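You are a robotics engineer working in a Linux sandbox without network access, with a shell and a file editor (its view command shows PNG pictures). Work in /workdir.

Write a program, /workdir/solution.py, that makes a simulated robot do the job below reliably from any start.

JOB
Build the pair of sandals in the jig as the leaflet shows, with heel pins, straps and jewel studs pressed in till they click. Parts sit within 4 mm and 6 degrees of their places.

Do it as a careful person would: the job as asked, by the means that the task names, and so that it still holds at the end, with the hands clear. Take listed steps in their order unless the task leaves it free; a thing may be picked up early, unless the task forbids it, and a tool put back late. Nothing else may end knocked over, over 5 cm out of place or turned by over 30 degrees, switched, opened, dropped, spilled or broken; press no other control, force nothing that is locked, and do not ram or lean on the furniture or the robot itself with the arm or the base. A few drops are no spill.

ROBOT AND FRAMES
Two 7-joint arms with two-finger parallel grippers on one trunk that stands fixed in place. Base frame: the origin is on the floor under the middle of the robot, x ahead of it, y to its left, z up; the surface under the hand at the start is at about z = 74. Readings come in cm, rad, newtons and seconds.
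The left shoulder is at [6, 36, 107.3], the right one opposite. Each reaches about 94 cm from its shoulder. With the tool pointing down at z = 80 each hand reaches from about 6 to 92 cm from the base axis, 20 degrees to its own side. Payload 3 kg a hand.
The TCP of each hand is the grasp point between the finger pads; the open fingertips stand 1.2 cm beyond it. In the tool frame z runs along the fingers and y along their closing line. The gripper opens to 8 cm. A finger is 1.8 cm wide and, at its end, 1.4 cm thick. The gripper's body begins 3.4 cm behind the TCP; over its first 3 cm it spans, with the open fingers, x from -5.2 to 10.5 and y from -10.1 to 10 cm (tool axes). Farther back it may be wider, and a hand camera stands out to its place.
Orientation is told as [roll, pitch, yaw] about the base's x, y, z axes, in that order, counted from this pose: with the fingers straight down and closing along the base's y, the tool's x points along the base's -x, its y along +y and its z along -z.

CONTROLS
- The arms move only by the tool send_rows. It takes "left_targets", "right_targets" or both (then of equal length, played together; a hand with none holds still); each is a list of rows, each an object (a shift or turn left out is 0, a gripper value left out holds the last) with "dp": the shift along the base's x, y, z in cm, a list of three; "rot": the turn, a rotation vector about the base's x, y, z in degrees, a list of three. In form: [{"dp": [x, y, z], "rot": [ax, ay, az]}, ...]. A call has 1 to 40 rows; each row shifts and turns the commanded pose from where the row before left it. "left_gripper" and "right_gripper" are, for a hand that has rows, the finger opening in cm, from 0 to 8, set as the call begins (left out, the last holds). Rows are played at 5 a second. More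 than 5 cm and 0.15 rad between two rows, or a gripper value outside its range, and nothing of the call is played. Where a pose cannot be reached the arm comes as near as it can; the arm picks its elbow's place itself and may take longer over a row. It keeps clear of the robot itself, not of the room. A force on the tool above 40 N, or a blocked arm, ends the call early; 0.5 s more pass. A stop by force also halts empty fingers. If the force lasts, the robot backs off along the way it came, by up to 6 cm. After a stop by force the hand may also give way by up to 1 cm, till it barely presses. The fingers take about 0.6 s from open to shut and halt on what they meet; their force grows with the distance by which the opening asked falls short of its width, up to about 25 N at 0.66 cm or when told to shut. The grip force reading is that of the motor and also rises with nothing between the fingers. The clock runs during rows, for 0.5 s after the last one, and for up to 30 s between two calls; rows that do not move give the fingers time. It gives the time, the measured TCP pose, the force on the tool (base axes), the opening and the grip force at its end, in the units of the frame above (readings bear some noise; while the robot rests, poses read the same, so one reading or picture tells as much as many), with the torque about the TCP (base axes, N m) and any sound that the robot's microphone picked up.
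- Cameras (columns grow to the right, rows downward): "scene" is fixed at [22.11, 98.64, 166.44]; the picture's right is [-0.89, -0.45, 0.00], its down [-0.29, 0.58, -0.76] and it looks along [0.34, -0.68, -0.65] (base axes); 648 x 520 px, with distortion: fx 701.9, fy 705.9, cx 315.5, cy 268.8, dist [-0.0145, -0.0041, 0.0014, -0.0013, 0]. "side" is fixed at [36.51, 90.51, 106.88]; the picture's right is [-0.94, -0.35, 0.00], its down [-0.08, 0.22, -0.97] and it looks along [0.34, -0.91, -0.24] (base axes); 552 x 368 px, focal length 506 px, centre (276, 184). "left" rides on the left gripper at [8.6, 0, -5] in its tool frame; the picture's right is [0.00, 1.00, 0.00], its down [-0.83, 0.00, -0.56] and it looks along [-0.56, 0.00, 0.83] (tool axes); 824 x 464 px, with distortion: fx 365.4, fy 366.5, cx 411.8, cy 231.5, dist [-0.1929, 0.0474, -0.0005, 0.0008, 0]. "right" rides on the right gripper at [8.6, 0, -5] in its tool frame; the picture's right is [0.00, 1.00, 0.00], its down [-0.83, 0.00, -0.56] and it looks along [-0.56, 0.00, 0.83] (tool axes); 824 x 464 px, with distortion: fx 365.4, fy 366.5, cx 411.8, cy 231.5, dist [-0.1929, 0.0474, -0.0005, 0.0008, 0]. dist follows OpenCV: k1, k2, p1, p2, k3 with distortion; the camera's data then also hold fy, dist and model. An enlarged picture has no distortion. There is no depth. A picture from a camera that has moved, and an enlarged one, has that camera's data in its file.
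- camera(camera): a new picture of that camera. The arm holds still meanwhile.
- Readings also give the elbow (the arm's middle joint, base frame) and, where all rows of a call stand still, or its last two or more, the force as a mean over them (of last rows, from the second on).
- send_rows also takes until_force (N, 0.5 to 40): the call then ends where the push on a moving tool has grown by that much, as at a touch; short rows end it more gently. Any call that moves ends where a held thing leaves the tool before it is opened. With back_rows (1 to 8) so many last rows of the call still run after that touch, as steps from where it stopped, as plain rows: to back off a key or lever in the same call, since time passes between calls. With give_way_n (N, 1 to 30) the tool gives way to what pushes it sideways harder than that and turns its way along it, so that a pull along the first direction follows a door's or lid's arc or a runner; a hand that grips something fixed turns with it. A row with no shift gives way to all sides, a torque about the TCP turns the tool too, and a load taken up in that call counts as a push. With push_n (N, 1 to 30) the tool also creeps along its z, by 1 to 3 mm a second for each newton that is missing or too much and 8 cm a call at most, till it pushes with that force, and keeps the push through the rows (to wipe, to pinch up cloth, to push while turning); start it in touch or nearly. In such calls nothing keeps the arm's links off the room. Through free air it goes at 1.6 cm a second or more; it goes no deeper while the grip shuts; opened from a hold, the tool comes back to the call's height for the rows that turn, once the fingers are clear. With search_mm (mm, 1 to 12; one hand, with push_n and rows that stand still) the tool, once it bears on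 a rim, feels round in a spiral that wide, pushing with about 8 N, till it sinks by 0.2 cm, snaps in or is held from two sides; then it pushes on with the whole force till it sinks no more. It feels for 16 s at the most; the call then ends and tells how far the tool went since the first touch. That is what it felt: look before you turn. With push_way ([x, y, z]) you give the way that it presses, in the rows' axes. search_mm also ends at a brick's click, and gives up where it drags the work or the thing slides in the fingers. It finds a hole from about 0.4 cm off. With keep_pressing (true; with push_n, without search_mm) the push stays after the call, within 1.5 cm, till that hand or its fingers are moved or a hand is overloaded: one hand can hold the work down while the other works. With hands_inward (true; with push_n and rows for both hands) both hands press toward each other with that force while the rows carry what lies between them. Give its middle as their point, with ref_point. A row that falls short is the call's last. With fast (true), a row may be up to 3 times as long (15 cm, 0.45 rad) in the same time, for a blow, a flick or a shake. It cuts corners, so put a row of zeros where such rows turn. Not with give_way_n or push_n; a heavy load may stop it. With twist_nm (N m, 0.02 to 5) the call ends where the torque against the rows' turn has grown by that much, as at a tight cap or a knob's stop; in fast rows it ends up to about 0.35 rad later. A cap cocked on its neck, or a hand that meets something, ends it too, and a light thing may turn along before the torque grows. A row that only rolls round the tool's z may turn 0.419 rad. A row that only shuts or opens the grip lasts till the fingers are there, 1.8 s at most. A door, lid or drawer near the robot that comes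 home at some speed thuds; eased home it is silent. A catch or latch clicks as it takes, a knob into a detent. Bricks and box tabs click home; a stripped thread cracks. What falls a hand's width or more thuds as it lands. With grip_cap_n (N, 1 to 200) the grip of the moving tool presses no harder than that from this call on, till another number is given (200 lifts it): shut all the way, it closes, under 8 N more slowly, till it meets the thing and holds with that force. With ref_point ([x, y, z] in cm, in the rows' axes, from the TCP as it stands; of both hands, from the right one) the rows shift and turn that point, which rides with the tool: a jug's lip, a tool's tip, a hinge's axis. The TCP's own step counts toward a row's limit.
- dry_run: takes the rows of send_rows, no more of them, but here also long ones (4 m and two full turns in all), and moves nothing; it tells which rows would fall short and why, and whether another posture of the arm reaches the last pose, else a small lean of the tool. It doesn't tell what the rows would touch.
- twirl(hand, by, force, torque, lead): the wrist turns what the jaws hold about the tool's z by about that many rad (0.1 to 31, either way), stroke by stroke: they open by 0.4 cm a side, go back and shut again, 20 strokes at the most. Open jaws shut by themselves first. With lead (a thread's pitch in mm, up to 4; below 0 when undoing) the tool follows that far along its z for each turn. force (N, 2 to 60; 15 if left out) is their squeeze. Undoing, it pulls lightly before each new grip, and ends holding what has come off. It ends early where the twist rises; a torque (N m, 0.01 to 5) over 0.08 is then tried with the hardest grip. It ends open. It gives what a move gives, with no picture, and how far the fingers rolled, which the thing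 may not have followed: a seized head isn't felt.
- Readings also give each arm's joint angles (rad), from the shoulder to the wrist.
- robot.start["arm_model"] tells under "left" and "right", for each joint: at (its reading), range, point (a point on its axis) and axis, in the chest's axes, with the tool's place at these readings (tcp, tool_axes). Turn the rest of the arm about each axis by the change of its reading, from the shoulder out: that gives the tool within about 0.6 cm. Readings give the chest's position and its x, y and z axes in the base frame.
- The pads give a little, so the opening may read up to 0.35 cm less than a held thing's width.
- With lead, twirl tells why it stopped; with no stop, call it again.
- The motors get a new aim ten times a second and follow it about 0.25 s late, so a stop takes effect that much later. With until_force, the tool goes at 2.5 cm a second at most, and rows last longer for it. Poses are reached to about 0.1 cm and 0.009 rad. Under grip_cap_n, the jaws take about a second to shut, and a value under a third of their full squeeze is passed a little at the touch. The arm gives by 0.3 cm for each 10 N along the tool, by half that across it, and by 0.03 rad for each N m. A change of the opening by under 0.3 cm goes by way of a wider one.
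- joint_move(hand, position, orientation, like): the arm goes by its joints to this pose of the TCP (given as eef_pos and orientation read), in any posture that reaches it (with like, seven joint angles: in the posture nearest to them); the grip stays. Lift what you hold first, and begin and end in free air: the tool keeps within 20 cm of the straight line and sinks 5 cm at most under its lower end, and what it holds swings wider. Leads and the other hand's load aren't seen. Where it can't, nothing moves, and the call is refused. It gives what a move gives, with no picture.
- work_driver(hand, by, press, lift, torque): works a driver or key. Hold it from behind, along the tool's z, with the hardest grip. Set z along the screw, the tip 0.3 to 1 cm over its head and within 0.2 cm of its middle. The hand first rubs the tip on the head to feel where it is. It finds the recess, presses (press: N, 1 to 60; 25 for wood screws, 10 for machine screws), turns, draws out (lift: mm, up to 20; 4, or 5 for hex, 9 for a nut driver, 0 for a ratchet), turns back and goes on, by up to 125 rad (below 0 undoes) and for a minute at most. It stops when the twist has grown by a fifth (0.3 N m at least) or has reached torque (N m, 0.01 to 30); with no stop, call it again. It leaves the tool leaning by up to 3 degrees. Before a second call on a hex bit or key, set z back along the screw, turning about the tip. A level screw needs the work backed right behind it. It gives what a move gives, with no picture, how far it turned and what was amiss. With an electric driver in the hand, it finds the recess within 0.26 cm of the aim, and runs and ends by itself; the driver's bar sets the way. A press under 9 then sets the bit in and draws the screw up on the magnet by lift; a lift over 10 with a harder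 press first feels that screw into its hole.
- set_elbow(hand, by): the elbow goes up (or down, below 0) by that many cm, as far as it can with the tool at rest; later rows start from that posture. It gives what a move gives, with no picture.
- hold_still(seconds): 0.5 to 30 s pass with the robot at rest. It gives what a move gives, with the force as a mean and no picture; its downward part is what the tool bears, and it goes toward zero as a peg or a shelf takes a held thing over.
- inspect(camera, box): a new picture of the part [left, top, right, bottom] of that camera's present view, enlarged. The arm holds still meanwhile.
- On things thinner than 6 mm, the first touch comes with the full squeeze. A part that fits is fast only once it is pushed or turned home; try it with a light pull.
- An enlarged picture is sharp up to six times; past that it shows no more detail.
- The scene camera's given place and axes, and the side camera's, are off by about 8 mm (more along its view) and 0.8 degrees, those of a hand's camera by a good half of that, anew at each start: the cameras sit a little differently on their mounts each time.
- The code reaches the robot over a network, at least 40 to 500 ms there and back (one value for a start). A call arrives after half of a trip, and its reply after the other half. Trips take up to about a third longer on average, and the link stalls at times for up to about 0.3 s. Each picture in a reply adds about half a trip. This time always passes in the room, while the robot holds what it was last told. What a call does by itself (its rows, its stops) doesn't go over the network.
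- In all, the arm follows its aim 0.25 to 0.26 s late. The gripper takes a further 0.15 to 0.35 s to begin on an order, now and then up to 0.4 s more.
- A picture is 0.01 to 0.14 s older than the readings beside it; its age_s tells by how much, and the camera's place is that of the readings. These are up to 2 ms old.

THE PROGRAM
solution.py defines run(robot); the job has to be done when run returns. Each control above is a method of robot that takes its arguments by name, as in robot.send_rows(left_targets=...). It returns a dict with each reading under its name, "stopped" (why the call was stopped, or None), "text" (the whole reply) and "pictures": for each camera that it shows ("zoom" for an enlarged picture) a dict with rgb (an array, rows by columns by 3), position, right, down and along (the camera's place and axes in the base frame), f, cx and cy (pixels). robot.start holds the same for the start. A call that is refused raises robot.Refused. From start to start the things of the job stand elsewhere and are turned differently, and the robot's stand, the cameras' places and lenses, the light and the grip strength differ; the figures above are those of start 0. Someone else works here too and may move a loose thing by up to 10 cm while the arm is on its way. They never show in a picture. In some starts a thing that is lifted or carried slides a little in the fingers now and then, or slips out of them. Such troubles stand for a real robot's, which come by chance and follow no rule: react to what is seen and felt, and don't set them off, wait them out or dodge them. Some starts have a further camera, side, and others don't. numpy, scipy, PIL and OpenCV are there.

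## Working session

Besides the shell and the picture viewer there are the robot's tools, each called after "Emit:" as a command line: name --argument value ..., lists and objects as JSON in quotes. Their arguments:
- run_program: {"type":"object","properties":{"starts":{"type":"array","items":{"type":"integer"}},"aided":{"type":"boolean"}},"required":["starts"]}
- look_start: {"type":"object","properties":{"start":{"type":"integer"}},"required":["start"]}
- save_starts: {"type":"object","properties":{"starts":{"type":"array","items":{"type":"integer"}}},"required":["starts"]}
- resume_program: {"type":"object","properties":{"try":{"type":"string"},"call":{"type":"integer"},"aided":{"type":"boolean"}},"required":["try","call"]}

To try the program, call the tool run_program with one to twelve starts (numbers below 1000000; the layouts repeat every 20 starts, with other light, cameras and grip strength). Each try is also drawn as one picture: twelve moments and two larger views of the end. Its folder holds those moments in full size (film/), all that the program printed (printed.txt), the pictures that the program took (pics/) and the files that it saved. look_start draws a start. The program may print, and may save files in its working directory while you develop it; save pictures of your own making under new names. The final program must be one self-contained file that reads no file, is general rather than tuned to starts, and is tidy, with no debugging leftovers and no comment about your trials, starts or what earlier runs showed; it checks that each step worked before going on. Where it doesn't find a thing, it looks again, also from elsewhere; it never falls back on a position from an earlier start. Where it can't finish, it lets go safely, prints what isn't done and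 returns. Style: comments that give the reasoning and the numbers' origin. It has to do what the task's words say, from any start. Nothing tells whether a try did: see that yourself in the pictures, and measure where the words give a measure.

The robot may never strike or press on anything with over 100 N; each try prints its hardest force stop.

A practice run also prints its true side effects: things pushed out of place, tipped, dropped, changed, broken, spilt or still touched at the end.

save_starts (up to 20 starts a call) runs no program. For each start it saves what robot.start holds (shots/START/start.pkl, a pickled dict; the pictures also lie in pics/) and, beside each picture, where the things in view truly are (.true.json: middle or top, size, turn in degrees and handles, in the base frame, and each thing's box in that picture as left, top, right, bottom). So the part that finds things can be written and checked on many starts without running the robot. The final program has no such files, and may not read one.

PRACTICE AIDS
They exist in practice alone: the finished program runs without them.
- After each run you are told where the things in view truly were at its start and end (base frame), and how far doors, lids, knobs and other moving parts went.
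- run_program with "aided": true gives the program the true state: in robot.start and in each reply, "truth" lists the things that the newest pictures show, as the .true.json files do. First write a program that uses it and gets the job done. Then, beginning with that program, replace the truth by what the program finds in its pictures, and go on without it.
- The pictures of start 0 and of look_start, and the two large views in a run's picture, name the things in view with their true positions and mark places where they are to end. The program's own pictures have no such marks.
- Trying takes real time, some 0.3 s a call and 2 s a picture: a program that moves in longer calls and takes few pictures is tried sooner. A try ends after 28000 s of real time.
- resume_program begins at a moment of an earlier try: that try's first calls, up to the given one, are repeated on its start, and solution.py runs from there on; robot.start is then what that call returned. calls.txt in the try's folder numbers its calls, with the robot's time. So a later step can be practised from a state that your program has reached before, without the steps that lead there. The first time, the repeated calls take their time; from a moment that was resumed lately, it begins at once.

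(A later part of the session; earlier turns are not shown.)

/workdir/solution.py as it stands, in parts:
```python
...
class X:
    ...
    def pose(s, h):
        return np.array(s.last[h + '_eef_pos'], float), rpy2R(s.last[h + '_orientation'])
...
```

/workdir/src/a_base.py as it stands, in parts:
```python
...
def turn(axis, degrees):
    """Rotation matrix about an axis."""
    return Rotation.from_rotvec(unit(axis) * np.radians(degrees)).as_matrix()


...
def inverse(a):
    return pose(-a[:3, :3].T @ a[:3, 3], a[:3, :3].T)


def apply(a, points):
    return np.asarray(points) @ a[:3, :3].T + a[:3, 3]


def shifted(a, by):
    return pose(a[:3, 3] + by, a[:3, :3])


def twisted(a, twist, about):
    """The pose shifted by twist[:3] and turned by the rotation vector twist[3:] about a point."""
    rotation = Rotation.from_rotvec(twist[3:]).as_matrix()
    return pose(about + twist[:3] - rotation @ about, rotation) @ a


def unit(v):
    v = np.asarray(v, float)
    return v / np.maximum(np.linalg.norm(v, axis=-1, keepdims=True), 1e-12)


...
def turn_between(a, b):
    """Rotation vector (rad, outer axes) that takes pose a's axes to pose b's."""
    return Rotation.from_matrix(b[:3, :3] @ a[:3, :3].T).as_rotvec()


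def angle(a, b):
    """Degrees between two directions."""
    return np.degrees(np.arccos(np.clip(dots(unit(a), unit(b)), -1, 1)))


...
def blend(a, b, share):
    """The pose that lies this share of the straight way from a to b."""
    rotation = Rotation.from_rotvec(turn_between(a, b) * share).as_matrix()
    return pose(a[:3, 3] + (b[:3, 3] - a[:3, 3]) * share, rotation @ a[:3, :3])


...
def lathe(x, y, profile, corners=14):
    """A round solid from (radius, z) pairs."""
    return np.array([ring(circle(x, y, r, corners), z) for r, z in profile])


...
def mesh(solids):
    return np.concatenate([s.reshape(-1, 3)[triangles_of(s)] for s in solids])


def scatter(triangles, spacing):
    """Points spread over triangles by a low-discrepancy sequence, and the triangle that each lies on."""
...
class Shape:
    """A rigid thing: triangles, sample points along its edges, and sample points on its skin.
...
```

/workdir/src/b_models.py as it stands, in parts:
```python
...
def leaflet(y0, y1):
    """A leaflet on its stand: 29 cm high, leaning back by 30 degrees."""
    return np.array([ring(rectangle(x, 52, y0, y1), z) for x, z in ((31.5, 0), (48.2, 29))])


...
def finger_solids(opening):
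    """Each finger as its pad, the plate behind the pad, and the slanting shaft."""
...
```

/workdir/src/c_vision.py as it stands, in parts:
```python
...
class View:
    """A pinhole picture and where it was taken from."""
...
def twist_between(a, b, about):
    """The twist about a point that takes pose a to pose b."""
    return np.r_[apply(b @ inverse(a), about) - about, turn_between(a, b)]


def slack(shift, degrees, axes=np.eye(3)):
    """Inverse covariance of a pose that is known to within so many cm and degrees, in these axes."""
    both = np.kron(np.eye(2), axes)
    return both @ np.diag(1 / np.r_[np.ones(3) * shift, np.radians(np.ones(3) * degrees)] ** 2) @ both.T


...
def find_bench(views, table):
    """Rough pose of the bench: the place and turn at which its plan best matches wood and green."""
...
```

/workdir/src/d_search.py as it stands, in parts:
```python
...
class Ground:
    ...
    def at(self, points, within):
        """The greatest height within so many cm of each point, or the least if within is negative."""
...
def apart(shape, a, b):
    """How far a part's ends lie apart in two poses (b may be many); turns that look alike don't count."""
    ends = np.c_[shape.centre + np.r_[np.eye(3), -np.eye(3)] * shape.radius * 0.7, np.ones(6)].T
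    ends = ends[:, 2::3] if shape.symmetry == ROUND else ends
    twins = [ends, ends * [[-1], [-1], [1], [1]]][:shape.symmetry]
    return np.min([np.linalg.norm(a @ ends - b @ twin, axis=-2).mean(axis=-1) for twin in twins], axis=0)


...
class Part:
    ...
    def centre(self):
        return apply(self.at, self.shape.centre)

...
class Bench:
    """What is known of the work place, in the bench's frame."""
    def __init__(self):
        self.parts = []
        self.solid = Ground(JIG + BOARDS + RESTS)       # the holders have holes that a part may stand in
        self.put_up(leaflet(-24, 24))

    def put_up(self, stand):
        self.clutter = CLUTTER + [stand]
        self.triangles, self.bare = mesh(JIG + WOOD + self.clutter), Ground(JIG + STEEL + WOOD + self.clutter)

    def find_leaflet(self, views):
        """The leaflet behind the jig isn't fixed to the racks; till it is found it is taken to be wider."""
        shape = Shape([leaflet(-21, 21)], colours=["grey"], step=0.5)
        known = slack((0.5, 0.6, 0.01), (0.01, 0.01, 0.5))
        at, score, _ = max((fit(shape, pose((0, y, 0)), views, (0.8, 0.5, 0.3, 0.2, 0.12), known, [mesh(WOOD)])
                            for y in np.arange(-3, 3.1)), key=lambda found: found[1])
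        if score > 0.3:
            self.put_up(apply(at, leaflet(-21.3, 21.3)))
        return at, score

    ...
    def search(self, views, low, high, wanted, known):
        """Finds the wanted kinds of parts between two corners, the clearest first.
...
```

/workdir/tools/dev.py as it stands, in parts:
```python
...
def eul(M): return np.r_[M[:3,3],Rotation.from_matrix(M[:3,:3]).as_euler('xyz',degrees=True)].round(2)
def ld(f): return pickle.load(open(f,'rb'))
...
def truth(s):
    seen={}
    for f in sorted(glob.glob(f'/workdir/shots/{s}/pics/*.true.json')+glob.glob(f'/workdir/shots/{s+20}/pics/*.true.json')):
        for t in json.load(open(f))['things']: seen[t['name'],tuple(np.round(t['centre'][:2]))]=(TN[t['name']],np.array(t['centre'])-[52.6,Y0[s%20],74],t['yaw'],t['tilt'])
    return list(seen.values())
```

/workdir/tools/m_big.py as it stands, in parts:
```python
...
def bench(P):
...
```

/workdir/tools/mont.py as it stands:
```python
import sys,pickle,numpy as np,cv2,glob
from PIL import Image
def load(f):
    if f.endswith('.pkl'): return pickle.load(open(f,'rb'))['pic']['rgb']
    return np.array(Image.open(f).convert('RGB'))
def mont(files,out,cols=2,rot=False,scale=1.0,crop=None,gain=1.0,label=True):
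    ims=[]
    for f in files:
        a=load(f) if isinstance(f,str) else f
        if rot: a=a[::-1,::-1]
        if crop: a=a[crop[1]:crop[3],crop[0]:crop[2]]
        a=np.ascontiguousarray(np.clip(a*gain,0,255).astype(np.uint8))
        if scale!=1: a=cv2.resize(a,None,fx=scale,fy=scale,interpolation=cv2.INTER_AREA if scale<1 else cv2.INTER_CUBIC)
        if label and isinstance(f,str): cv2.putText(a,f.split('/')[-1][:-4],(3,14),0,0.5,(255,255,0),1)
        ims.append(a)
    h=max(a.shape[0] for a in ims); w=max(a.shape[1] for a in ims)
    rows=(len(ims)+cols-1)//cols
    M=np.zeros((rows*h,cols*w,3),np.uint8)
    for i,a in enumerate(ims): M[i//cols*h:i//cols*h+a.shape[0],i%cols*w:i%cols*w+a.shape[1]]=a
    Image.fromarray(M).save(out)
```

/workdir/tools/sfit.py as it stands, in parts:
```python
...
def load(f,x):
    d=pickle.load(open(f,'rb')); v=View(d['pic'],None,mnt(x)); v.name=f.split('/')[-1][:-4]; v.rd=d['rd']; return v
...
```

```bash
cd /workdir; python - <<'E'
s=open('/workdir/src/d_search.py').read()
s=s.replace('leaflet(-24, 24)','leaflet(-25, 25)').replace('slack((0.5, 0.6, 0.01), (0.01, 0.01, 0.5))','slack((0.7, 0.7, 0.01), (0.01, 0.01, 2))').replace('np.arange(-3, 3.1)','np.arange(-4.8, 5, 1.2)').replace('leaflet(-21.3, 21.3)','leaflet(-21.4, 21.4)').replace('if score > 0.3:\n            self.put_up','if score > 0.45:\n            self.put_up')
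open('/workdir/src/d_search.py','w').write(s)
E
cat > src/e_arm.py <<'E'


# ---------------------------------------------------------------- the hand's bulk

# Gripper body, the box on its back, the camera with its stalk, and the wrist.
BODY = [box(-2.1, 2.1, -10.2, 10.2, -10, -3.4), box(-5.2, -2.1, -1.7, 1.7, -8, -4.4),
        box(6.8, 10.6, -1.5, 1.5, -7.5, -3.2), box(2.1, 8, -1.5, 1.5, -11, -7), lathe(0, 0, [(5, -21), (5, -10)], 8)]
# The same as a few balls (x, y, z, radius), to keep the two hands apart. The last holds the wrist's links.
BALLS = np.array([[0, 0, -1, 4], [0, 6, -5, 6], [0, -6, -5, 6], [8.6, 0, -6, 4], [0, 0, -13, 7], [0, 0, -22, 13]])


def skin_of(solids, spacing):
    shape = Shape(solids, step=spacing)
    points = np.vstack([shape.hull, shape.edge, scatter(shape.triangles, 0.8 * spacing)[0]])
    return points[np.unique(np.floor(points / spacing * 1.5), axis=0, return_index=True)[1]]


PAD_POINTS, SHAFT_POINTS = skin_of(finger_solids(0)[:2], 0.3), skin_of(finger_solids(0)[2:3], 0.7)
BODY_POINTS = skin_of(BODY, 1.8)


def placed(poses, points):
    """These points, given in each of many poses' own frames, in the outer frame."""
    return points @ poses[:, :3, :3].transpose(0, 2, 1) + poses[:, None, :3, 3]


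def headroom(ground, tools, openings, margin=0.0):
    """By how much each pose keeps the hand above the ground, with things taken as wider by a margin.

    The pads may come within 0.05 cm of what is under them; the coarser points of the rest need more room.
    """
    half = np.reshape(openings, (-1, 1, 1)) / 2 * Y
    groups = [((points + half) * [1, side, 1], wider, above) for side in (1, -1)
              for points, wider, above in ((PAD_POINTS, 0.1, 0.05), (SHAFT_POINTS, 0.3, 0.25))]
    room = np.full(len(tools), np.inf)
    for points, wider, above in groups + [(BODY_POINTS, 1, 0.8)]:
        points = placed(tools, points)
        room = np.minimum(room, (points[..., 2] - ground.at(points, wider + margin)).min(axis=1) - above)
    return room


def hands_gap(tools, other):
    """The gap between a hand in each of these poses and the other hand."""
    distances = np.linalg.norm(placed(tools, BALLS[:, :3])[:, :, None] - apply(other, BALLS[:, :3]), axis=-1)
    return (distances - BALLS[:, 3:] - BALLS[:, 3]).min(axis=(1, 2))


def divided(start, path, shift, degrees):
    """The poses along a path, at most so many cm and degrees apart."""
    poses = []
    for a, b in zip([start] + path, path):
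        count = max(np.linalg.norm(b[:3, 3] - a[:3, 3]) / shift, np.degrees(np.linalg.norm(turn_between(a, b))) / degrees)
        poses += [blend(a, b, (i + 1) / np.ceil(count)) for i in range(int(np.ceil(count))) if count > 1e-4]
    return poses


def viewpoint(target, distance, heading, slant):
    """The tool's pose that has its camera look at a point, toward a heading and so far off the vertical.

    The point is kept 10 degrees above the picture's middle, well away from the fingers.
    """
    rotation = turn(Z, heading) @ turn(Y, 24 - slant) @ TOOL_DOWN
    sight = turn(Z, heading) @ turn(Y, -slant) @ -Z
    return pose(target - distance * sight - rotation @ CAMERA[:3, 3], rotation)


# ---------------------------------------------------------------- the arms

class Trouble(Exception):
    """A step didn't go as it should."""


class Link:
    """The robot and its latest readings."""

    def __init__(self, robot):
        self.robot, self.readings = robot, robot.start

    def play(self, rows, rest=1, **options):
        """Plays each hand's rows together, then some still ones, as the arms follow 0.25 s late."""
        count = max(len(own) for own in rows.values()) + rest
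        for first in range(0, count, 40):
            padded = {hand + "_targets": (own + [{}] * (count - len(own)))[first:first + 40] for hand, own in rows.items()}
            self.readings = self.robot.send_rows(**padded, **options)
            if self.readings["stopped"]:
                break
        return self.readings["stopped"]


class Arm:
    """One arm with its hand and camera. Poses are told in the bench's frame."""

    def __init__(self, link, hand, base):
        start = link.robot.start
        self.link, self.hand, self.base, self.mount = link, hand, base, np.eye(4)
        self.lens = {key: start["pictures"][hand][key] for key in ("f", "fy", "cx", "cy", "dist")}
        self.size = np.array(start["pictures"][hand]["rgb"].shape[1::-1])
        self.offsets = [self.offset_of(View(start["pictures"][hand]))]
        self.load = None        # the part that it holds, and that part's pose in the tool's frame
        model, chest = start["arm_model"][hand], pose(start["chest position"], np.transpose(start["chest axes"]))
        self.home, self.limits = np.array(model["at"]), np.array(model["range"]).T
        self.limits[0, 3] = max(self.limits[0, 3], 0.5)       # the elbow is straight at about 0.47 rad
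        self.pivots, self.axes = apply(chest, model["point"]), unit(model["axis"]) @ chest[:3, :3].T
        self.end = chest @ pose(model["tcp"], np.transpose(model["tool_axes"]))

    def read(self, name):
        return np.array(self.link.readings[f"{self.hand}_{name}"])

    def reading(self):
        return pose(self.read("eef_pos"), Rotation.from_euler("xyz", self.read("orientation")).as_matrix() @ TOOL_DOWN)

    def offset_of(self, view):
        """The pictures' poses, on which all measuring rests, differ a little from the arm's own readings."""
        return twist_between(self.reading(), view.told @ inverse(CAMERA), self.reading()[:3, 3])

    def tool(self):
        return inverse(self.base) @ twisted(self.reading(), np.median(self.offsets[-9:], axis=0), self.reading()[:3, 3])

    def fingers(self):
        return apply(self.tool(), mesh(finger_solids(self.read("opening"))))

    def triangles(self):
        return np.concatenate([self.fingers(), apply(self.tool(), mesh(BODY))])

    def look(self, points=None, margin=1.0):
        """A picture, enlarged round these points if there are any."""
        if points is None:
            view = View(self.link.robot.camera(camera=self.hand)["pictures"][self.hand], self.hand, self.mount)
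        else:
            view = View(self.link.robot.inspect(camera=self.hand, box=self.frame(points, margin))["pictures"]["zoom"],
                        self.hand, self.mount)
        self.offsets.append(self.offset_of(view))
        view.pose = inverse(self.base) @ view.pose
        view.screens = view.local(self.fingers())
        return view

    def frame(self, points, margin):
        """The box in the camera's own picture that holds these points; it is no smaller than stays sharp."""
        local = apply(inverse(self.tool() @ CAMERA @ self.mount), points)
        flat = np.clip(local[:, :2] / np.maximum(local[:, 2:], 1), -1.2, 1.2)
        square, (k1, k2, *_) = (flat ** 2).sum(axis=1, keepdims=True), self.lens["dist"]
        pixels = flat * (1 + k1 * square + k2 * square ** 2) * self.lens["f"] + [self.lens["cx"], self.lens["cy"]]
        half = np.ptp(pixels, axis=0) / 2 + margin * self.lens["f"] / max(np.median(local[:, 2]), 5)
        half = self.size * np.clip((half / self.size).max(), 1 / 12, 1 / 2)
        middle = np.clip((pixels.min(axis=0) + pixels.max(axis=0)) / 2, half, self.size - half)
        return [int(value) for value in np.r_[middle - half, middle + half]]

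    def forward(self, joints):
        """For rows of joint angles: the tool's poses, and the joints' points and axes, in the base frame."""
        rotation, shift = np.tile(np.eye(3), (len(joints), 1, 1)), np.zeros((len(joints), 3))
        pivots, axes = [], []
        for pivot, axis, change in zip(self.pivots, self.axes, (joints - self.home).T):
            pivots.append(rotation @ pivot + shift)
            axes.append(rotation @ axis)
            rotation = rotation @ Rotation.from_rotvec(np.outer(change, axis)).as_matrix()
            shift = pivots[-1] - rotation @ pivot
        tools = np.tile(np.eye(4), (len(joints), 1, 1))
        tools[:, :3, :3], tools[:, :3, 3] = rotation @ self.end[:3, :3], rotation @ self.end[:3, 3] + shift
        return tools, np.stack(pivots, axis=1), np.stack(axes, axis=1)

    def solve(self, tools):
        """Joint angles for many poses (damped least squares from the start's posture), and each one's strain.

        The strain grows as a joint nears its limit, and is infinite where the pose is out of reach.
        """
        goals, (low, high) = self.base @ tools, self.limits
        joints = np.tile(self.home, (len(goals), 1))
        stiffness = np.array([1, 1, 0.5, 1, 0.7, 1, 3])     # the last joint is to do the turning about the tool
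        for step in range(16):
            reached, pivots, axes = self.forward(joints)
            errors = np.c_[(goals - reached)[:, :3, 3] / 30,
                           Rotation.from_matrix(goals[:, :3, :3] @ reached[:, :3, :3].transpose(0, 2, 1)).as_rotvec()]
            slopes = np.concatenate([np.cross(axes, reached[:, None, :3, 3] - pivots) / 30, axes], axis=2) * stiffness[:, None]
            normal = slopes.transpose(0, 2, 1) @ slopes + np.eye(6) * (0.1 if step < 5 else 0.002)
            change = (slopes @ np.linalg.solve(normal, errors[..., None]))[..., 0] * stiffness
            change[:, :6] *= np.minimum(1, 0.5 / np.maximum(np.abs(change[:, :6]).max(axis=1, keepdims=True), 1e-9))
            joints = joints + change
            joints[:, :6] = np.clip(joints[:, :6], low[:6], high[:6])
        middle = (low[6] + high[6]) / 2
        joints[:, 6] = (joints[:, 6] - middle + np.pi) % (2 * np.pi) + middle - np.pi
        spare = np.minimum(joints - low, high - joints)
        strain = 8 * (np.maximum(0.5 - spare, 0) ** 2).sum(axis=1) + 0.3 * joints[:, 4] ** 2
        return joints, np.where((np.abs(errors).max(axis=1) < 0.005) & (spare.min(axis=1) > 0.08), strain, np.inf)

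    def rows(self, poses):
        """Rows that lead from the present pose through these."""
        turned = self.base[:3, :3]
        return [{"dp": (turned @ (b - a)[:3, 3]).tolist(), "rot": np.degrees(turned @ turn_between(a, b)).tolist()}
                for a, b in zip([self.tool()] + poses, poses)]

    def dry_run(self, path):
        return self.link.robot.dry_run(**{self.hand + "_targets": self.rows(path)})

    def follow(self, path, shift=4.5, opening=None, **options):
        """Moves along a path, so many cm a row; tells why it was stopped, if it was."""
        if opening is not None:
            options[self.hand + "_gripper"] = float(np.clip(opening, 0, 8))
        return self.link.play({self.hand: self.rows(divided(self.tool(), path, shift, 8))}, **options)

    def route(self, goal, ground, start=None):
        """The lowest clear way to a pose: up, across and down, and round the leaflet where need be.

        The hand turns as it would if the joints moved evenly, so that none of them runs into its limit.
        """
        here = self.tool() if start is None else start
        joints = self.solve(np.array([here, goal]))[0]
        turns = [here] + [inverse(self.base) @ t for t in self.forward(np.linspace(*joints, 4)[1:3])[0]] + [goal]
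        if np.abs(joints[1] - joints[0])[4:].max() < 1.5:
            turns = [here, goal]
        for height, limit in itertools.product((0, 8, 11, 14, 18, 22, 27), (99, 22)):
            lifted = [shifted(end, Z * max(height - end[2, 3], 0)) for end in (here, goal)]
            ends = [end[:3, 3] - X * max(end[0, 3] - limit, 0) for end in lifted]
            across = [pose(p, t[:3, :3]) for p, t in zip(np.linspace(*ends, len(turns)), turns)]
            poses = np.array([lifted[0]] + divided(lifted[0], across + lifted[1:], 1.5, 6))
            room = headroom(ground, poses, 8, 1.5).min()
            if self.load:
                points = placed(poses, apply(self.load[1], self.load[0].shape.points[::3]))
                room = min(room, (points[..., 2] - ground.at(points, 2.5)).min())
            if room > 1.5:
                return [lifted[0]] + across + [lifted[1], goal]
        return None
E
cat > tools/build.py <<'E'
import glob,sys
s=''.join(open(f).read() for f in sorted(glob.glob('/workdir/src/*.py')))
for f in sys.argv[1:]: s+='\n\n'+open(f).read()
open('/workdir/solution.py','w').write(s); compile(s,'solution.py','exec'); print(len(s.splitlines()),'lines')
E
cd tools; cat > t_ik.py <<'E'
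from dev import *
class R: start=ld('/workdir/shots/0/start.pkl')
print(len(PAD_POINTS),len(SHAFT_POINTS),len(BODY_POINTS))
B=Bench(); B.put_up(leaflet(-21,21))
SURVEY=[((-8,14),0,18,27),((-8,38),0,18,27),((12,14),0,18,28),((12,38),0,18,28),((33,31),0,33,30),((24,14),0,25,29),((8,32),-90,24,29),((10,4),-90,30,30),((30,27),-70,30,30),((10,36),90,24,29),((32,36),55,33,30),((6,26),180,15,28)]
for y0 in (-3,12):
  for h in HANDS:
    a=Arm(Link(R),h,pose((52.6,y0,74))); s=SIDE[h]
    T=np.array([viewpoint(np.array([x,y*s,0]),d,hd*s,sl) for (x,y),hd,sl,d in SURVEY]); t=time.time(); q,c=a.solve(T); t=time.time()-t
    print(y0,h,c.round(2),headroom(B.bare,T,8,2).round(0),'%.3f'%t)
print(q.round(2)); print(T[:,:3,3].round(0).T)
T=np.array([pose((x,30,1),turn(Z,yaw)@turn(Y,-l)@TOOL_DOWN) for x in (30,34,38,42) for l in (0,10,20,30,40,50) for yaw in (0,)])
a=Arm(Link(R),'left',pose((52.6,2,74))); t=time.time(); q,c=a.solve(np.tile(T,(50,1,1))); print(time.time()-t); print(c[:24].reshape(4,6).round(2))
E
python t_ik.py
```

```text
316 85 593
-3 left [0.   0.17 0.   0.   0.   0.   0.   0.   0.   0.12 0.02 0.  ] [18. 18. 18. 15. 18. 19. 15. 18. 19. 18. 11. 18.] 0.016
-3 right [0.   0.15 0.   0.   0.   0.   0.   0.   0.   0.   0.01 0.  ] [18. 18. 18. 11. 18. 19. 15. 18. 19. 18. 11. 18.] 0.028
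12 left [0.09 0.04 0.   0.   0.   0.   0.   0.   0.   0.   0.01 0.01] [18. 18. 18. 15. 18. 19. 15. 18. 19. 18. 11. 18.] 0.028
12 right [0.   0.09 0.   0.   0.   0.   0.   0.   0.   0.62 0.01 0.01] [18. 18. 18. 11. 18. 19. 15. 18. 19. 18. 11. 18.] 0.029
[[ 0.52  0.12  0.19  2.28  0.06  0.83  0.67]
 [ 0.16 -0.19  0.09  2.64  0.06  0.79  0.2 ]
 [ 0.4   0.55  0.15  1.59 -0.03  1.09  0.54]
 [ 0.09  0.31  0.08  1.96 -0.01  0.97  0.17]
 [ 0.17  0.64  0.08  1.47 -0.11  0.87  0.3 ]
 [ 0.39  0.76  0.12  1.25 -0.1   1.13  0.52]
 [ 0.14  0.18  0.09  2.15 -0.02  0.81 -1.32]
 [ 0.44  0.49  0.15  1.7   0.02  0.9  -1.01]
 [ 0.12  0.77  0.09  1.23  0.03  1.09 -1.05]
 [ 0.17  0.25  0.1   2.06 -0.03  0.83  1.86]
 [ 0.22  0.79  0.07  1.2  -0.22  1.11  1.32]
 [ 0.25  0.16  0.15  2.25 -0.16  0.59 -2.61]]
[[ -8.  -8.  11.  11.  26.  20.   8.  10.  28.  10.  28.   6.]
 [-14. -38. -14. -38. -31. -14. -35. -10. -33. -33. -30. -26.]
 [ 20.  20.  21.  21.  22.  21.  21.  22.  22.  21.  22.  21.]]
0.41886043548583984
[[0.   0.   0.01 0.01 0.16 1.13]
 [ inf 0.02 0.01 0.01 0.01 0.53]
 [ inf  inf 0.63 0.04 0.04 0.22]
 [ inf  inf  inf  inf  inf  inf]]
```

```bash
cd /workdir; cat > src/g_job.py <<'E'


# ---------------------------------------------------------------- the job

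# Where the left camera looks for an overview (x, y, heading, slant); the right one mirrors it. Every spot
# that a hand can reach is seen from the front and from a side, with about 13 pixels to a cm.
SURVEY = [(-8, 14, 0, 18), (-8, 38, 0, 18), (12, 38, 0, 18), (12, 14, 0, 18), (24, 14, 0, 25), (33, 31, 0, 33),
          (30, 27, -70, 30), (10, 4, -90, 30), (6, 32, -90, 24), (6, 36, 90, 24), (32, 33, 60, 30)]
AREA = (-20, -48), (47, 48)


class Job:
    def __init__(self, robot):
        pictures = robot.start["pictures"]
        base, _ = find_bench([View(pictures[name]) for name in ("left", "right", "scene")], 74)
        self.link, self.bench = Link(robot), Bench()
        self.arms = {hand: Arm(self.link, hand, base) for hand in HANDS}

    def survey(self, stops):
        """Both hands take pictures from these stops at once."""
        views = []
        for x, y, heading, slant in stops:
            rows = {}
            for hand, arm in self.arms.items():
                goal = viewpoint(np.array([x, y * SIDE[hand], 0]), 28.5, heading * SIDE[hand], slant)
                path = np.isfinite(arm.solve(goal[None])[1][0]) and arm.route(goal, self.bench.bare)
                if path:
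                    rows[hand] = arm.rows(divided(arm.tool(), path, 4.5, 8))
            self.link.play(rows, rest=2, **{hand + "_gripper": 8 for hand in rows})
            views += [self.arms[hand].look() for hand in rows]
        return views

    def calibrate(self, views):
        """Ties each arm's readings and camera to the bench; each arm has its own small errors."""
        for hand, arm in self.arms.items():
            own = [view for view in views if view.hand == hand]
            arm.base, arm.mount, score = calibrate(own, arm.base, arm.mount, (1.6, 1.2, 0.8, 0.5, 0.3, 0.2, 0.12))
            if score < 0.5:
                raise Trouble("the jig and the racks aren't where they seemed to be")
            for view in own:
                view.pose = inverse(arm.base) @ view.pose
E
cat > tools/x_survey.py <<'E'
def run(robot):
    import pickle, time
    j = Job(robot)
    a = j.arms['left']
    views = j.survey(SURVEY)
    t = time.time(); j.calibrate(views)
    for v in views: v.levels = {}; v.coats = {}
    pickle.dump(dict(views=[v.__dict__ for v in views], arms={h: (a.base, a.mount, a.offsets) for h, a in j.arms.items()},
                     start={k: v for k, v in robot.start.items()}), open('survey.pkl', 'wb'))
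    if abs(a.base[1, 3] - 12) < 1:
        print(np.std(a.offsets, axis=0).round(4), np.mean(a.offsets, axis=0).round(4))
        for x in (40, 44):
            goal = pose((x, 30, 1), turn(Y, -42) @ TOOL_DOWN)
            t = time.time(); r = a.dry_run([shifted(goal, [-10, 0, 10]), goal]); print({k: v for k, v in r.items() if k != 'truth'}, time.time() - t)
E
python tools/build.py tools/x_survey.py
```

```text
1327 lines
```

Emit:
run_program --starts '[22,23,25,32]' --aided true

```text
start 22: the program ran to its end; ended at 39 s after 33 calls; force stops 0; side effects: none; picture: runs/010_start22/film.png
truly, at the start (base frame, cm): heel tip middle [78.2, 9.0, 75.3], turned 26.0 degrees; pegged heel middle [79.6, 21.4, 76.6], turned -6.0 degrees; left slotted sole middle [61.1, 23.5, 77.3], turned 0.0 degrees; bent shank middle [80.2, 47.4, 74.7], turned 138.0 degrees; left footbed middle [61.1, 34.6, 77.2], turned 0.0 degrees; heel tip middle [78.5, -5.0, 75.3], turned 124.0 degrees; pegged heel middle [81.8, -31.4, 76.2], turned 66.0 degrees; right slotted sole middle [58.0, 2.4, 76.7], turned 102.0 degrees; bent shank middle [49.0, -31.7, 77.0], turned -133.0 degrees; right footbed middle [61.1, -20.6, 77.2], turned 0.0 degrees; padded heel pin middle [85.1, 33.9, 75.2], turned 170.0 degrees; tall silver strap middle [81.2, 47.4, 76.8], turned -144.0 degrees; low glitter strap middle [69.7, 7.1, 76.7], turned 38.0 degrees; jewel stud middle [73.1, 34.7, 75.3], turned 57.0 degrees; padded heel pin middle [64.8, -12.8, 75.7], turned -62.0 degrees; tall silver strap middle [64.3, -30.5, 77.0], turned 134.0 degrees
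truly, at the end (base frame, cm): heel tip middle [78.2, 9.0, 75.3], turned 26.0 degrees; pegged heel middle [79.6, 21.4, 76.6], turned -6.0 degrees; left slotted sole middle [61.1, 23.5, 77.3], turned 0.0 degrees; bent shank middle [80.2, 47.4, 74.7], turned 138.0 degrees; left footbed middle [61.1, 34.6, 77.2], turned 0.0 degrees; heel tip middle [78.5, -5.0, 75.3], turned 124.0 degrees; pegged heel middle [81.8, -31.4, 76.2], turned 66.0 degrees; right slotted sole middle [58.0, 2.4, 76.7], turned 102.0 degrees; bent shank middle [49.0, -31.7, 77.0], turned -133.0 degrees; right footbed middle [61.1, -20.6, 77.2], turned 0.0 degrees; padded heel pin middle [85.1, 33.9, 75.2], turned 170.0 degrees; tall silver strap middle [81.2, 47.4, 76.8], turned -144.0 degrees; low glitter strap middle [69.7, 7.1, 76.7], turned 38.0 degrees; jewel stud middle [73.1, 34.7, 75.3], turned 57.0 degrees; padded heel pin middle [64.8, -12.8, 75.7], turned -62.0 degrees; tall silver strap middle [64.3, -30.5, 77.0], turned 134.0 degrees

start 23: the program ran to its end; ended at 51 s after 35 calls; force stops 0; side effects: none; picture: runs/010_start23/film.png
truly, at the start (base frame, cm): heel tip middle [79.5, 16.0, 75.3], turned 0.0 degrees; pegged heel middle [78.8, 24.3, 76.6], turned 6.0 degrees; left slotted sole middle [61.1, 28.5, 77.3], turned 0.0 degrees; bent shank middle [72.5, 37.5, 75.8], turned 77.0 degrees; left footbed middle [53.9, 12.5, 76.6], turned -44.0 degrees; heel tip middle [91.2, 36.7, 74.9], turned -87.0 degrees; pegged heel middle [74.9, -31.6, 76.2], turned -51.0 degrees; right slotted sole middle [61.1, -4.5, 77.3], turned 0.0 degrees; bent shank middle [55.8, -30.0, 74.1], turned 29.0 degrees; right footbed middle [61.1, -15.6, 77.2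], turned 0.0 degrees; padded heel pin middle [71.9, 6.8, 75.4], turned 101.0 degrees; tall silver strap middle [66.5, 45.0, 77.2], turned -56.0 degrees; low glitter strap middle [72.8, 53.2, 75.9], turned -103.0 degrees; jewel stud middle [52.0, 51.2, 74.8], turned 23.0 degrees; padded heel pin middle [90.8, -17.1, 74.9], turned 97.0 degrees; tall silver strap middle [72.9, 14.7, 77.2], turned -140.0 degrees
truly, at the end (base frame, cm): heel tip middle [79.5, 16.0, 75.3], turned 0.0 degrees; pegged heel middle [78.8, 24.3, 76.6], turned 6.0 degrees; left slotted sole middle [61.1, 28.5, 77.3], turned 0.0 degrees; bent shank middle [72.5, 37.5, 75.8], turned 77.0 degrees; left footbed middle [53.9, 12.5, 76.6], turned -44.0 degrees; heel tip middle [91.2, 36.7, 74.9], turned -87.0 degrees; pegged heel middle [74.9, -31.6, 76.2], turned -51.0 degrees; right slotted sole middle [61.1, -4.5, 77.3], turned 0.0 degrees; bent shank middle [55.8, -30.0, 74.1], turned 29.0 degrees; right footbed middle [61.1, -15.6, 77.2], turned 0.0 degrees; padded heel pin middle [71.9, 6.8, 75.4], turned 101.0 degrees; tall silver strap middle [66.5, 45.0, 77.2], turned -56.0 degrees; low glitter strap middle [72.8, 53.2, 75.9], turned -103.0 degrees; jewel stud middle [52.0, 51.2, 74.8], turned 23.0 degrees; padded heel pin middle [90.8, -17.1, 74.9], turned 97.0 degrees; tall silver strap middle [72.9, 14.7, 77.2], turned -140.0 degrees
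[0.018  0.0317 0.0197 0.0008 0.0006 0.0005] [-0.064  -0.0324  0.0851 -0.0003  0.0003 -0.0011]
{'stopped': None, 'text': 'every row is in reach', 'every row is in reach': '', 'pictures': {}} 3.651653528213501
{'stopped': None, 'text': 'left hand would fall short: row 2 (row 2: the arm is stretched; short by 2.5 cm and 0.0 rad; no clear posture reaches the last pose from here)', 'left hand would fall short': 'row 2 (row 2: the arm is stretched; short by 2.5 cm and 0.0 rad; no clear posture reaches the last pose from here)', 'pictures': {}} 1.1238834857940674

start 25: the program ran to its end; ended at 44 s after 33 calls; force stops 0; side effects: none; picture: runs/010_start25/film.png
truly, at the start (base frame, cm): heel tip middle [94.2, 36.5, 74.9], turned 52.0 degrees; pegged heel middle [80.0, 19.6, 76.6], turned 3.0 degrees; left slotted sole middle [61.1, 23.5, 77.3], turned 0.0 degrees; bent shank middle [60.3, 48.8, 74.1], turned -168.0 degrees; left footbed middle [61.1, 34.6, 77.2], turned 0.0 degrees; heel tip middle [79.6, 3.2, 75.3], turned 0.0 degrees; pegged heel middle [88.7, -28.0, 76.2], turned 43.0 degrees; right slotted sole middle [51.1, -1.2, 76.7], turned 20.0 degrees; bent shank middle [52.0, -31.0, 77.1], turned -40.0 degrees; right footbed middle [61.1, -20.6, 77.2], turned 0.0 degrees; padded heel pin middle [81.5, 46.0, 74.9], turned -147.0 degrees; tall silver strap middle [56.5, 13.9, 77.6], turned -127.0 degrees; low glitter strap middle [77.8, 10.3, 76.1], turned 9.0 degrees; jewel stud middle [64.9, 41.5, 75.2], turned 153.0 degrees; padded heel pin middle [78.9, -33.4, 74.9], turned -24.0 degrees; tall silver strap middle [72.7, -10.8, 77.2], turned 27.0 degrees
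truly, at the end (base frame, cm): heel tip middle [94.2, 36.5, 74.9], turned 52.0 degrees; pegged heel middle [80.0, 19.6, 76.6], turned 3.0 degrees; left slotted sole middle [61.1, 23.5, 77.3], turned 0.0 degrees; bent shank middle [60.3, 48.8, 74.1], turned -168.0 degrees; left footbed middle [61.1, 34.6, 77.2], turned 0.0 degrees; heel tip middle [79.6, 3.2, 75.3], turned 0.0 degrees; pegged heel middle [88.7, -28.0, 76.2], turned 43.0 degrees; right slotted sole middle [51.1, -1.2, 76.7], turned 20.0 degrees; bent shank middle [52.0, -31.0, 77.1], turned -40.0 degrees; right footbed middle [61.1, -20.6, 77.2], turned 0.0 degrees; padded heel pin middle [81.5, 46.0, 74.9], turned -147.0 degrees; tall silver strap middle [56.5, 13.9, 77.6], turned -127.0 degrees; low glitter strap middle [77.8, 10.3, 76.1], turned 9.0 degrees; jewel stud middle [64.9, 41.5, 75.2], turned 153.0 degrees; padded heel pin middle [78.9, -33.4, 74.9], turned -24.0 degrees; tall silver strap middle [72.7, -10.8, 77.2], turned 27.0 degrees

start 32: the program ran to its end; ended at 41 s after 33 calls; force stops 0; side effects: none; picture: runs/010_start32/film.png
truly, at the start (base frame, cm): heel tip middle [77.9, 8.9, 75.3], turned 57.0 degrees; pegged heel middle [90.6, 33.2, 76.2], turned 80.0 degrees; left slotted sole middle [55.1, 11.5, 76.8], turned 180.0 degrees; bent shank middle [61.4, 45.9, 75.0], turned 67.0 degrees; left footbed middle [61.1, 34.6, 77.2], turned 0.0 degrees; heel tip middle [78.3, -4.7, 75.3], turned -134.0 degrees; pegged heel middle [89.2, -30.3, 76.2], turned 26.0 degrees; right slotted sole middle [61.1, -9.5, 77.3], turned 0.0 degrees; bent shank middle [50.0, -34.8, 74.1], turned -174.0 degrees; right footbed middle [61.1, -20.6, 77.2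], turned 0.0 degrees; padded heel pin middle [75.0, 49.4, 74.9], turned 100.0 degrees; tall silver strap middle [79.9, 41.9, 77.0], turned -69.0 degrees; low glitter strap middle [75.2, 22.2, 76.3], turned 78.0 degrees; jewel stud middle [56.0, 26.9, 75.2], turned 131.0 degrees; padded heel pin middle [66.8, -0.2, 75.7], turned 109.0 degrees; tall silver strap middle [56.0, -0.5, 77.6], turned 109.0 degrees
truly, at the end (base frame, cm): heel tip middle [77.9, 8.9, 75.3], turned 57.0 degrees; pegged heel middle [90.6, 33.2, 76.2], turned 80.0 degrees; left slotted sole middle [55.1, 11.5, 76.8], turned 180.0 degrees; bent shank middle [61.4, 45.9, 75.0], turned 67.0 degrees; left footbed middle [61.1, 34.6, 77.2], turned 0.0 degrees; heel tip middle [78.3, -4.7, 75.3], turned -134.0 degrees; pegged heel middle [89.2, -30.3, 76.2], turned 26.0 degrees; right slotted sole middle [61.1, -9.5, 77.3], turned 0.0 degrees; bent shank middle [50.0, -34.8, 74.1], turned -174.0 degrees; right footbed middle [61.1, -20.6, 77.2], turned 0.0 degrees; padded heel pin middle [75.0, 49.4, 74.9], turned 100.0 degrees; tall silver strap middle [79.9, 41.9, 77.0], turned -69.0 degrees; low glitter strap middle [75.2, 22.2, 76.3], turned 78.0 degrees; jewel stud middle [56.0, 26.9, 75.2], turned 131.0 degrees; padded heel pin middle [66.8, -0.2, 75.7], turned 109.0 degrees; tall silver strap middle [56.0, -0.5, 77.6], turned 109.0 degrees
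```

```bash
cd /workdir/tools; cat >> dev.py <<'E'
def mkview(d):
    v=View.__new__(View); v.__dict__.update(d); return v
def survey(s):
    f=sorted(glob.glob('/workdir/runs/*_start%d/survey.pkl'%s))[-1]; d=ld(f); survey.d=d
    return [mkview(x) for x in d['views']]
E
cat > t_det.py <<'E'
from dev import *
for s in map(int,sys.argv[1:]):
    V=survey(s); T=truth(s%20); t=time.time(); B=Bench(); la,lq=B.find_leaflet(V); t1=time.time()-t
    found,doubt=B.search(V,*AREA,KIT,[]); line='leaf %s %.2f %.0fs'%(eul(la)[[0,1,5]],lq,t1)
    def d(p): 
        c=[(np.linalg.norm(p.centre()-x[1]),x[3]) for x in T if x[0]==p.name] or [(99,0)]
        return min(c)
    for p in found:
        dd,tl=d(p); ta=angle(p.at[:3,2],Z)
        if (dd>.5 and not (dd>15 and p.name in('stud','low strap'))) or (dd<.5 and abs(ta-tl)>10) or p.score<.68: line+=' | %s %.2f d%.1f t%d/%d'%(p.name,p.score,dd,ta,tl)
    miss=list(KIT)
    for p in found: miss.remove(p.name)
    for n in set(miss): line+=' || MISS %s x%d'%(n,miss.count(n))+''.join(' (%.2f d%.1f %s)'%(p.score,d(p)[0],p.centre().round()[:2]) for p in [p for p in doubt if p.name==n][:3])
    print(s,'%.0fs'%(time.time()-t),line,flush=True)
    pickle.dump([(p.name,p.at,p.score) for p in found],open('/workdir/view/found%d.pkl'%s,'wb'))
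E
export OMP_NUM_THREADS=1; (python t_det.py 22 23 > /tmp/a.txt 2>&1 &  python t_det.py 25 32 > /tmp/b.txt 2>&1; wait); cat /tmp/a.txt /tmp/b.txt; ls -la ../runs/010_start22/survey.pkl; df -h /workdir | tail -1
python - <<'E'
from dev import *
V=survey(22); mont([v.rgb[::-1,::-1] for v in V[::2]],'/workdir/view/a.png',4,scale=.42,gain=1.2)
E
```

```text
22 70s leaf [ 0.12 -0.03  0.02] 0.61 5s | stud 0.66 d72.0 t10/148 || MISS shank x2 (0.48 d25.0 [40. 19.]) (0.44 d24.2 [41. 20.]) (0.44 d24.8 [40. 19.])
23 78s leaf [ 0.1  -0.04  0.06] 0.64 6s | stud 0.83 d0.1 t18/0 | heel tip 0.61 d0.3 t10/0 || MISS heel tip x1 || MISS stud x1 (0.57 d70.5 [ 29. -25.]) (0.46 d34.5 [27. 19.]) (0.29 d34.0 [27. 20.]) || MISS shank x1 (0.45 d21.0 [40. 19.]) (0.45 d18.5 [37. 19.]) (0.42 d17.8 [37. 19.])
25 73s leaf [ 0.1  -0.02  0.01] 0.57 6s | heel tip 0.65 d0.2 t10/0 | stud 0.61 d0.1 t13/0 || MISS shank x2 (0.52 d36.8 [37. 19.]) (0.43 d38.6 [39. 19.]) (0.41 d47.9 [45. 12.]) || MISS heel tip x1
32 78s leaf [ 0.13 -0.04  0.04] 0.72 6s | stud 0.63 d0.3 t33/0 || MISS shank x2 (0.47 d38.0 [41. 19.]) (0.46 d35.5 [39. 20.]) (0.42 d33.9 [37. 20.]) || MISS low strap x1 (0.41 d21.8 [44. 20.]) (0.36 d37.2 [ 35. -20.]) (0.31 d21.7 [44. 20.]) || MISS stud x1 (0.42 d54.3 [  4. -34.]) (0.32 d54.5 [  4. -35.]) (0.19 d10.0 [ 2. 30.])
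-rw-r--r-- 1 agent agent 54521794 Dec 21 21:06 ../runs/010_start22/survey.pkl
/dev/vda        252G  2.7G   79G   4% /
```

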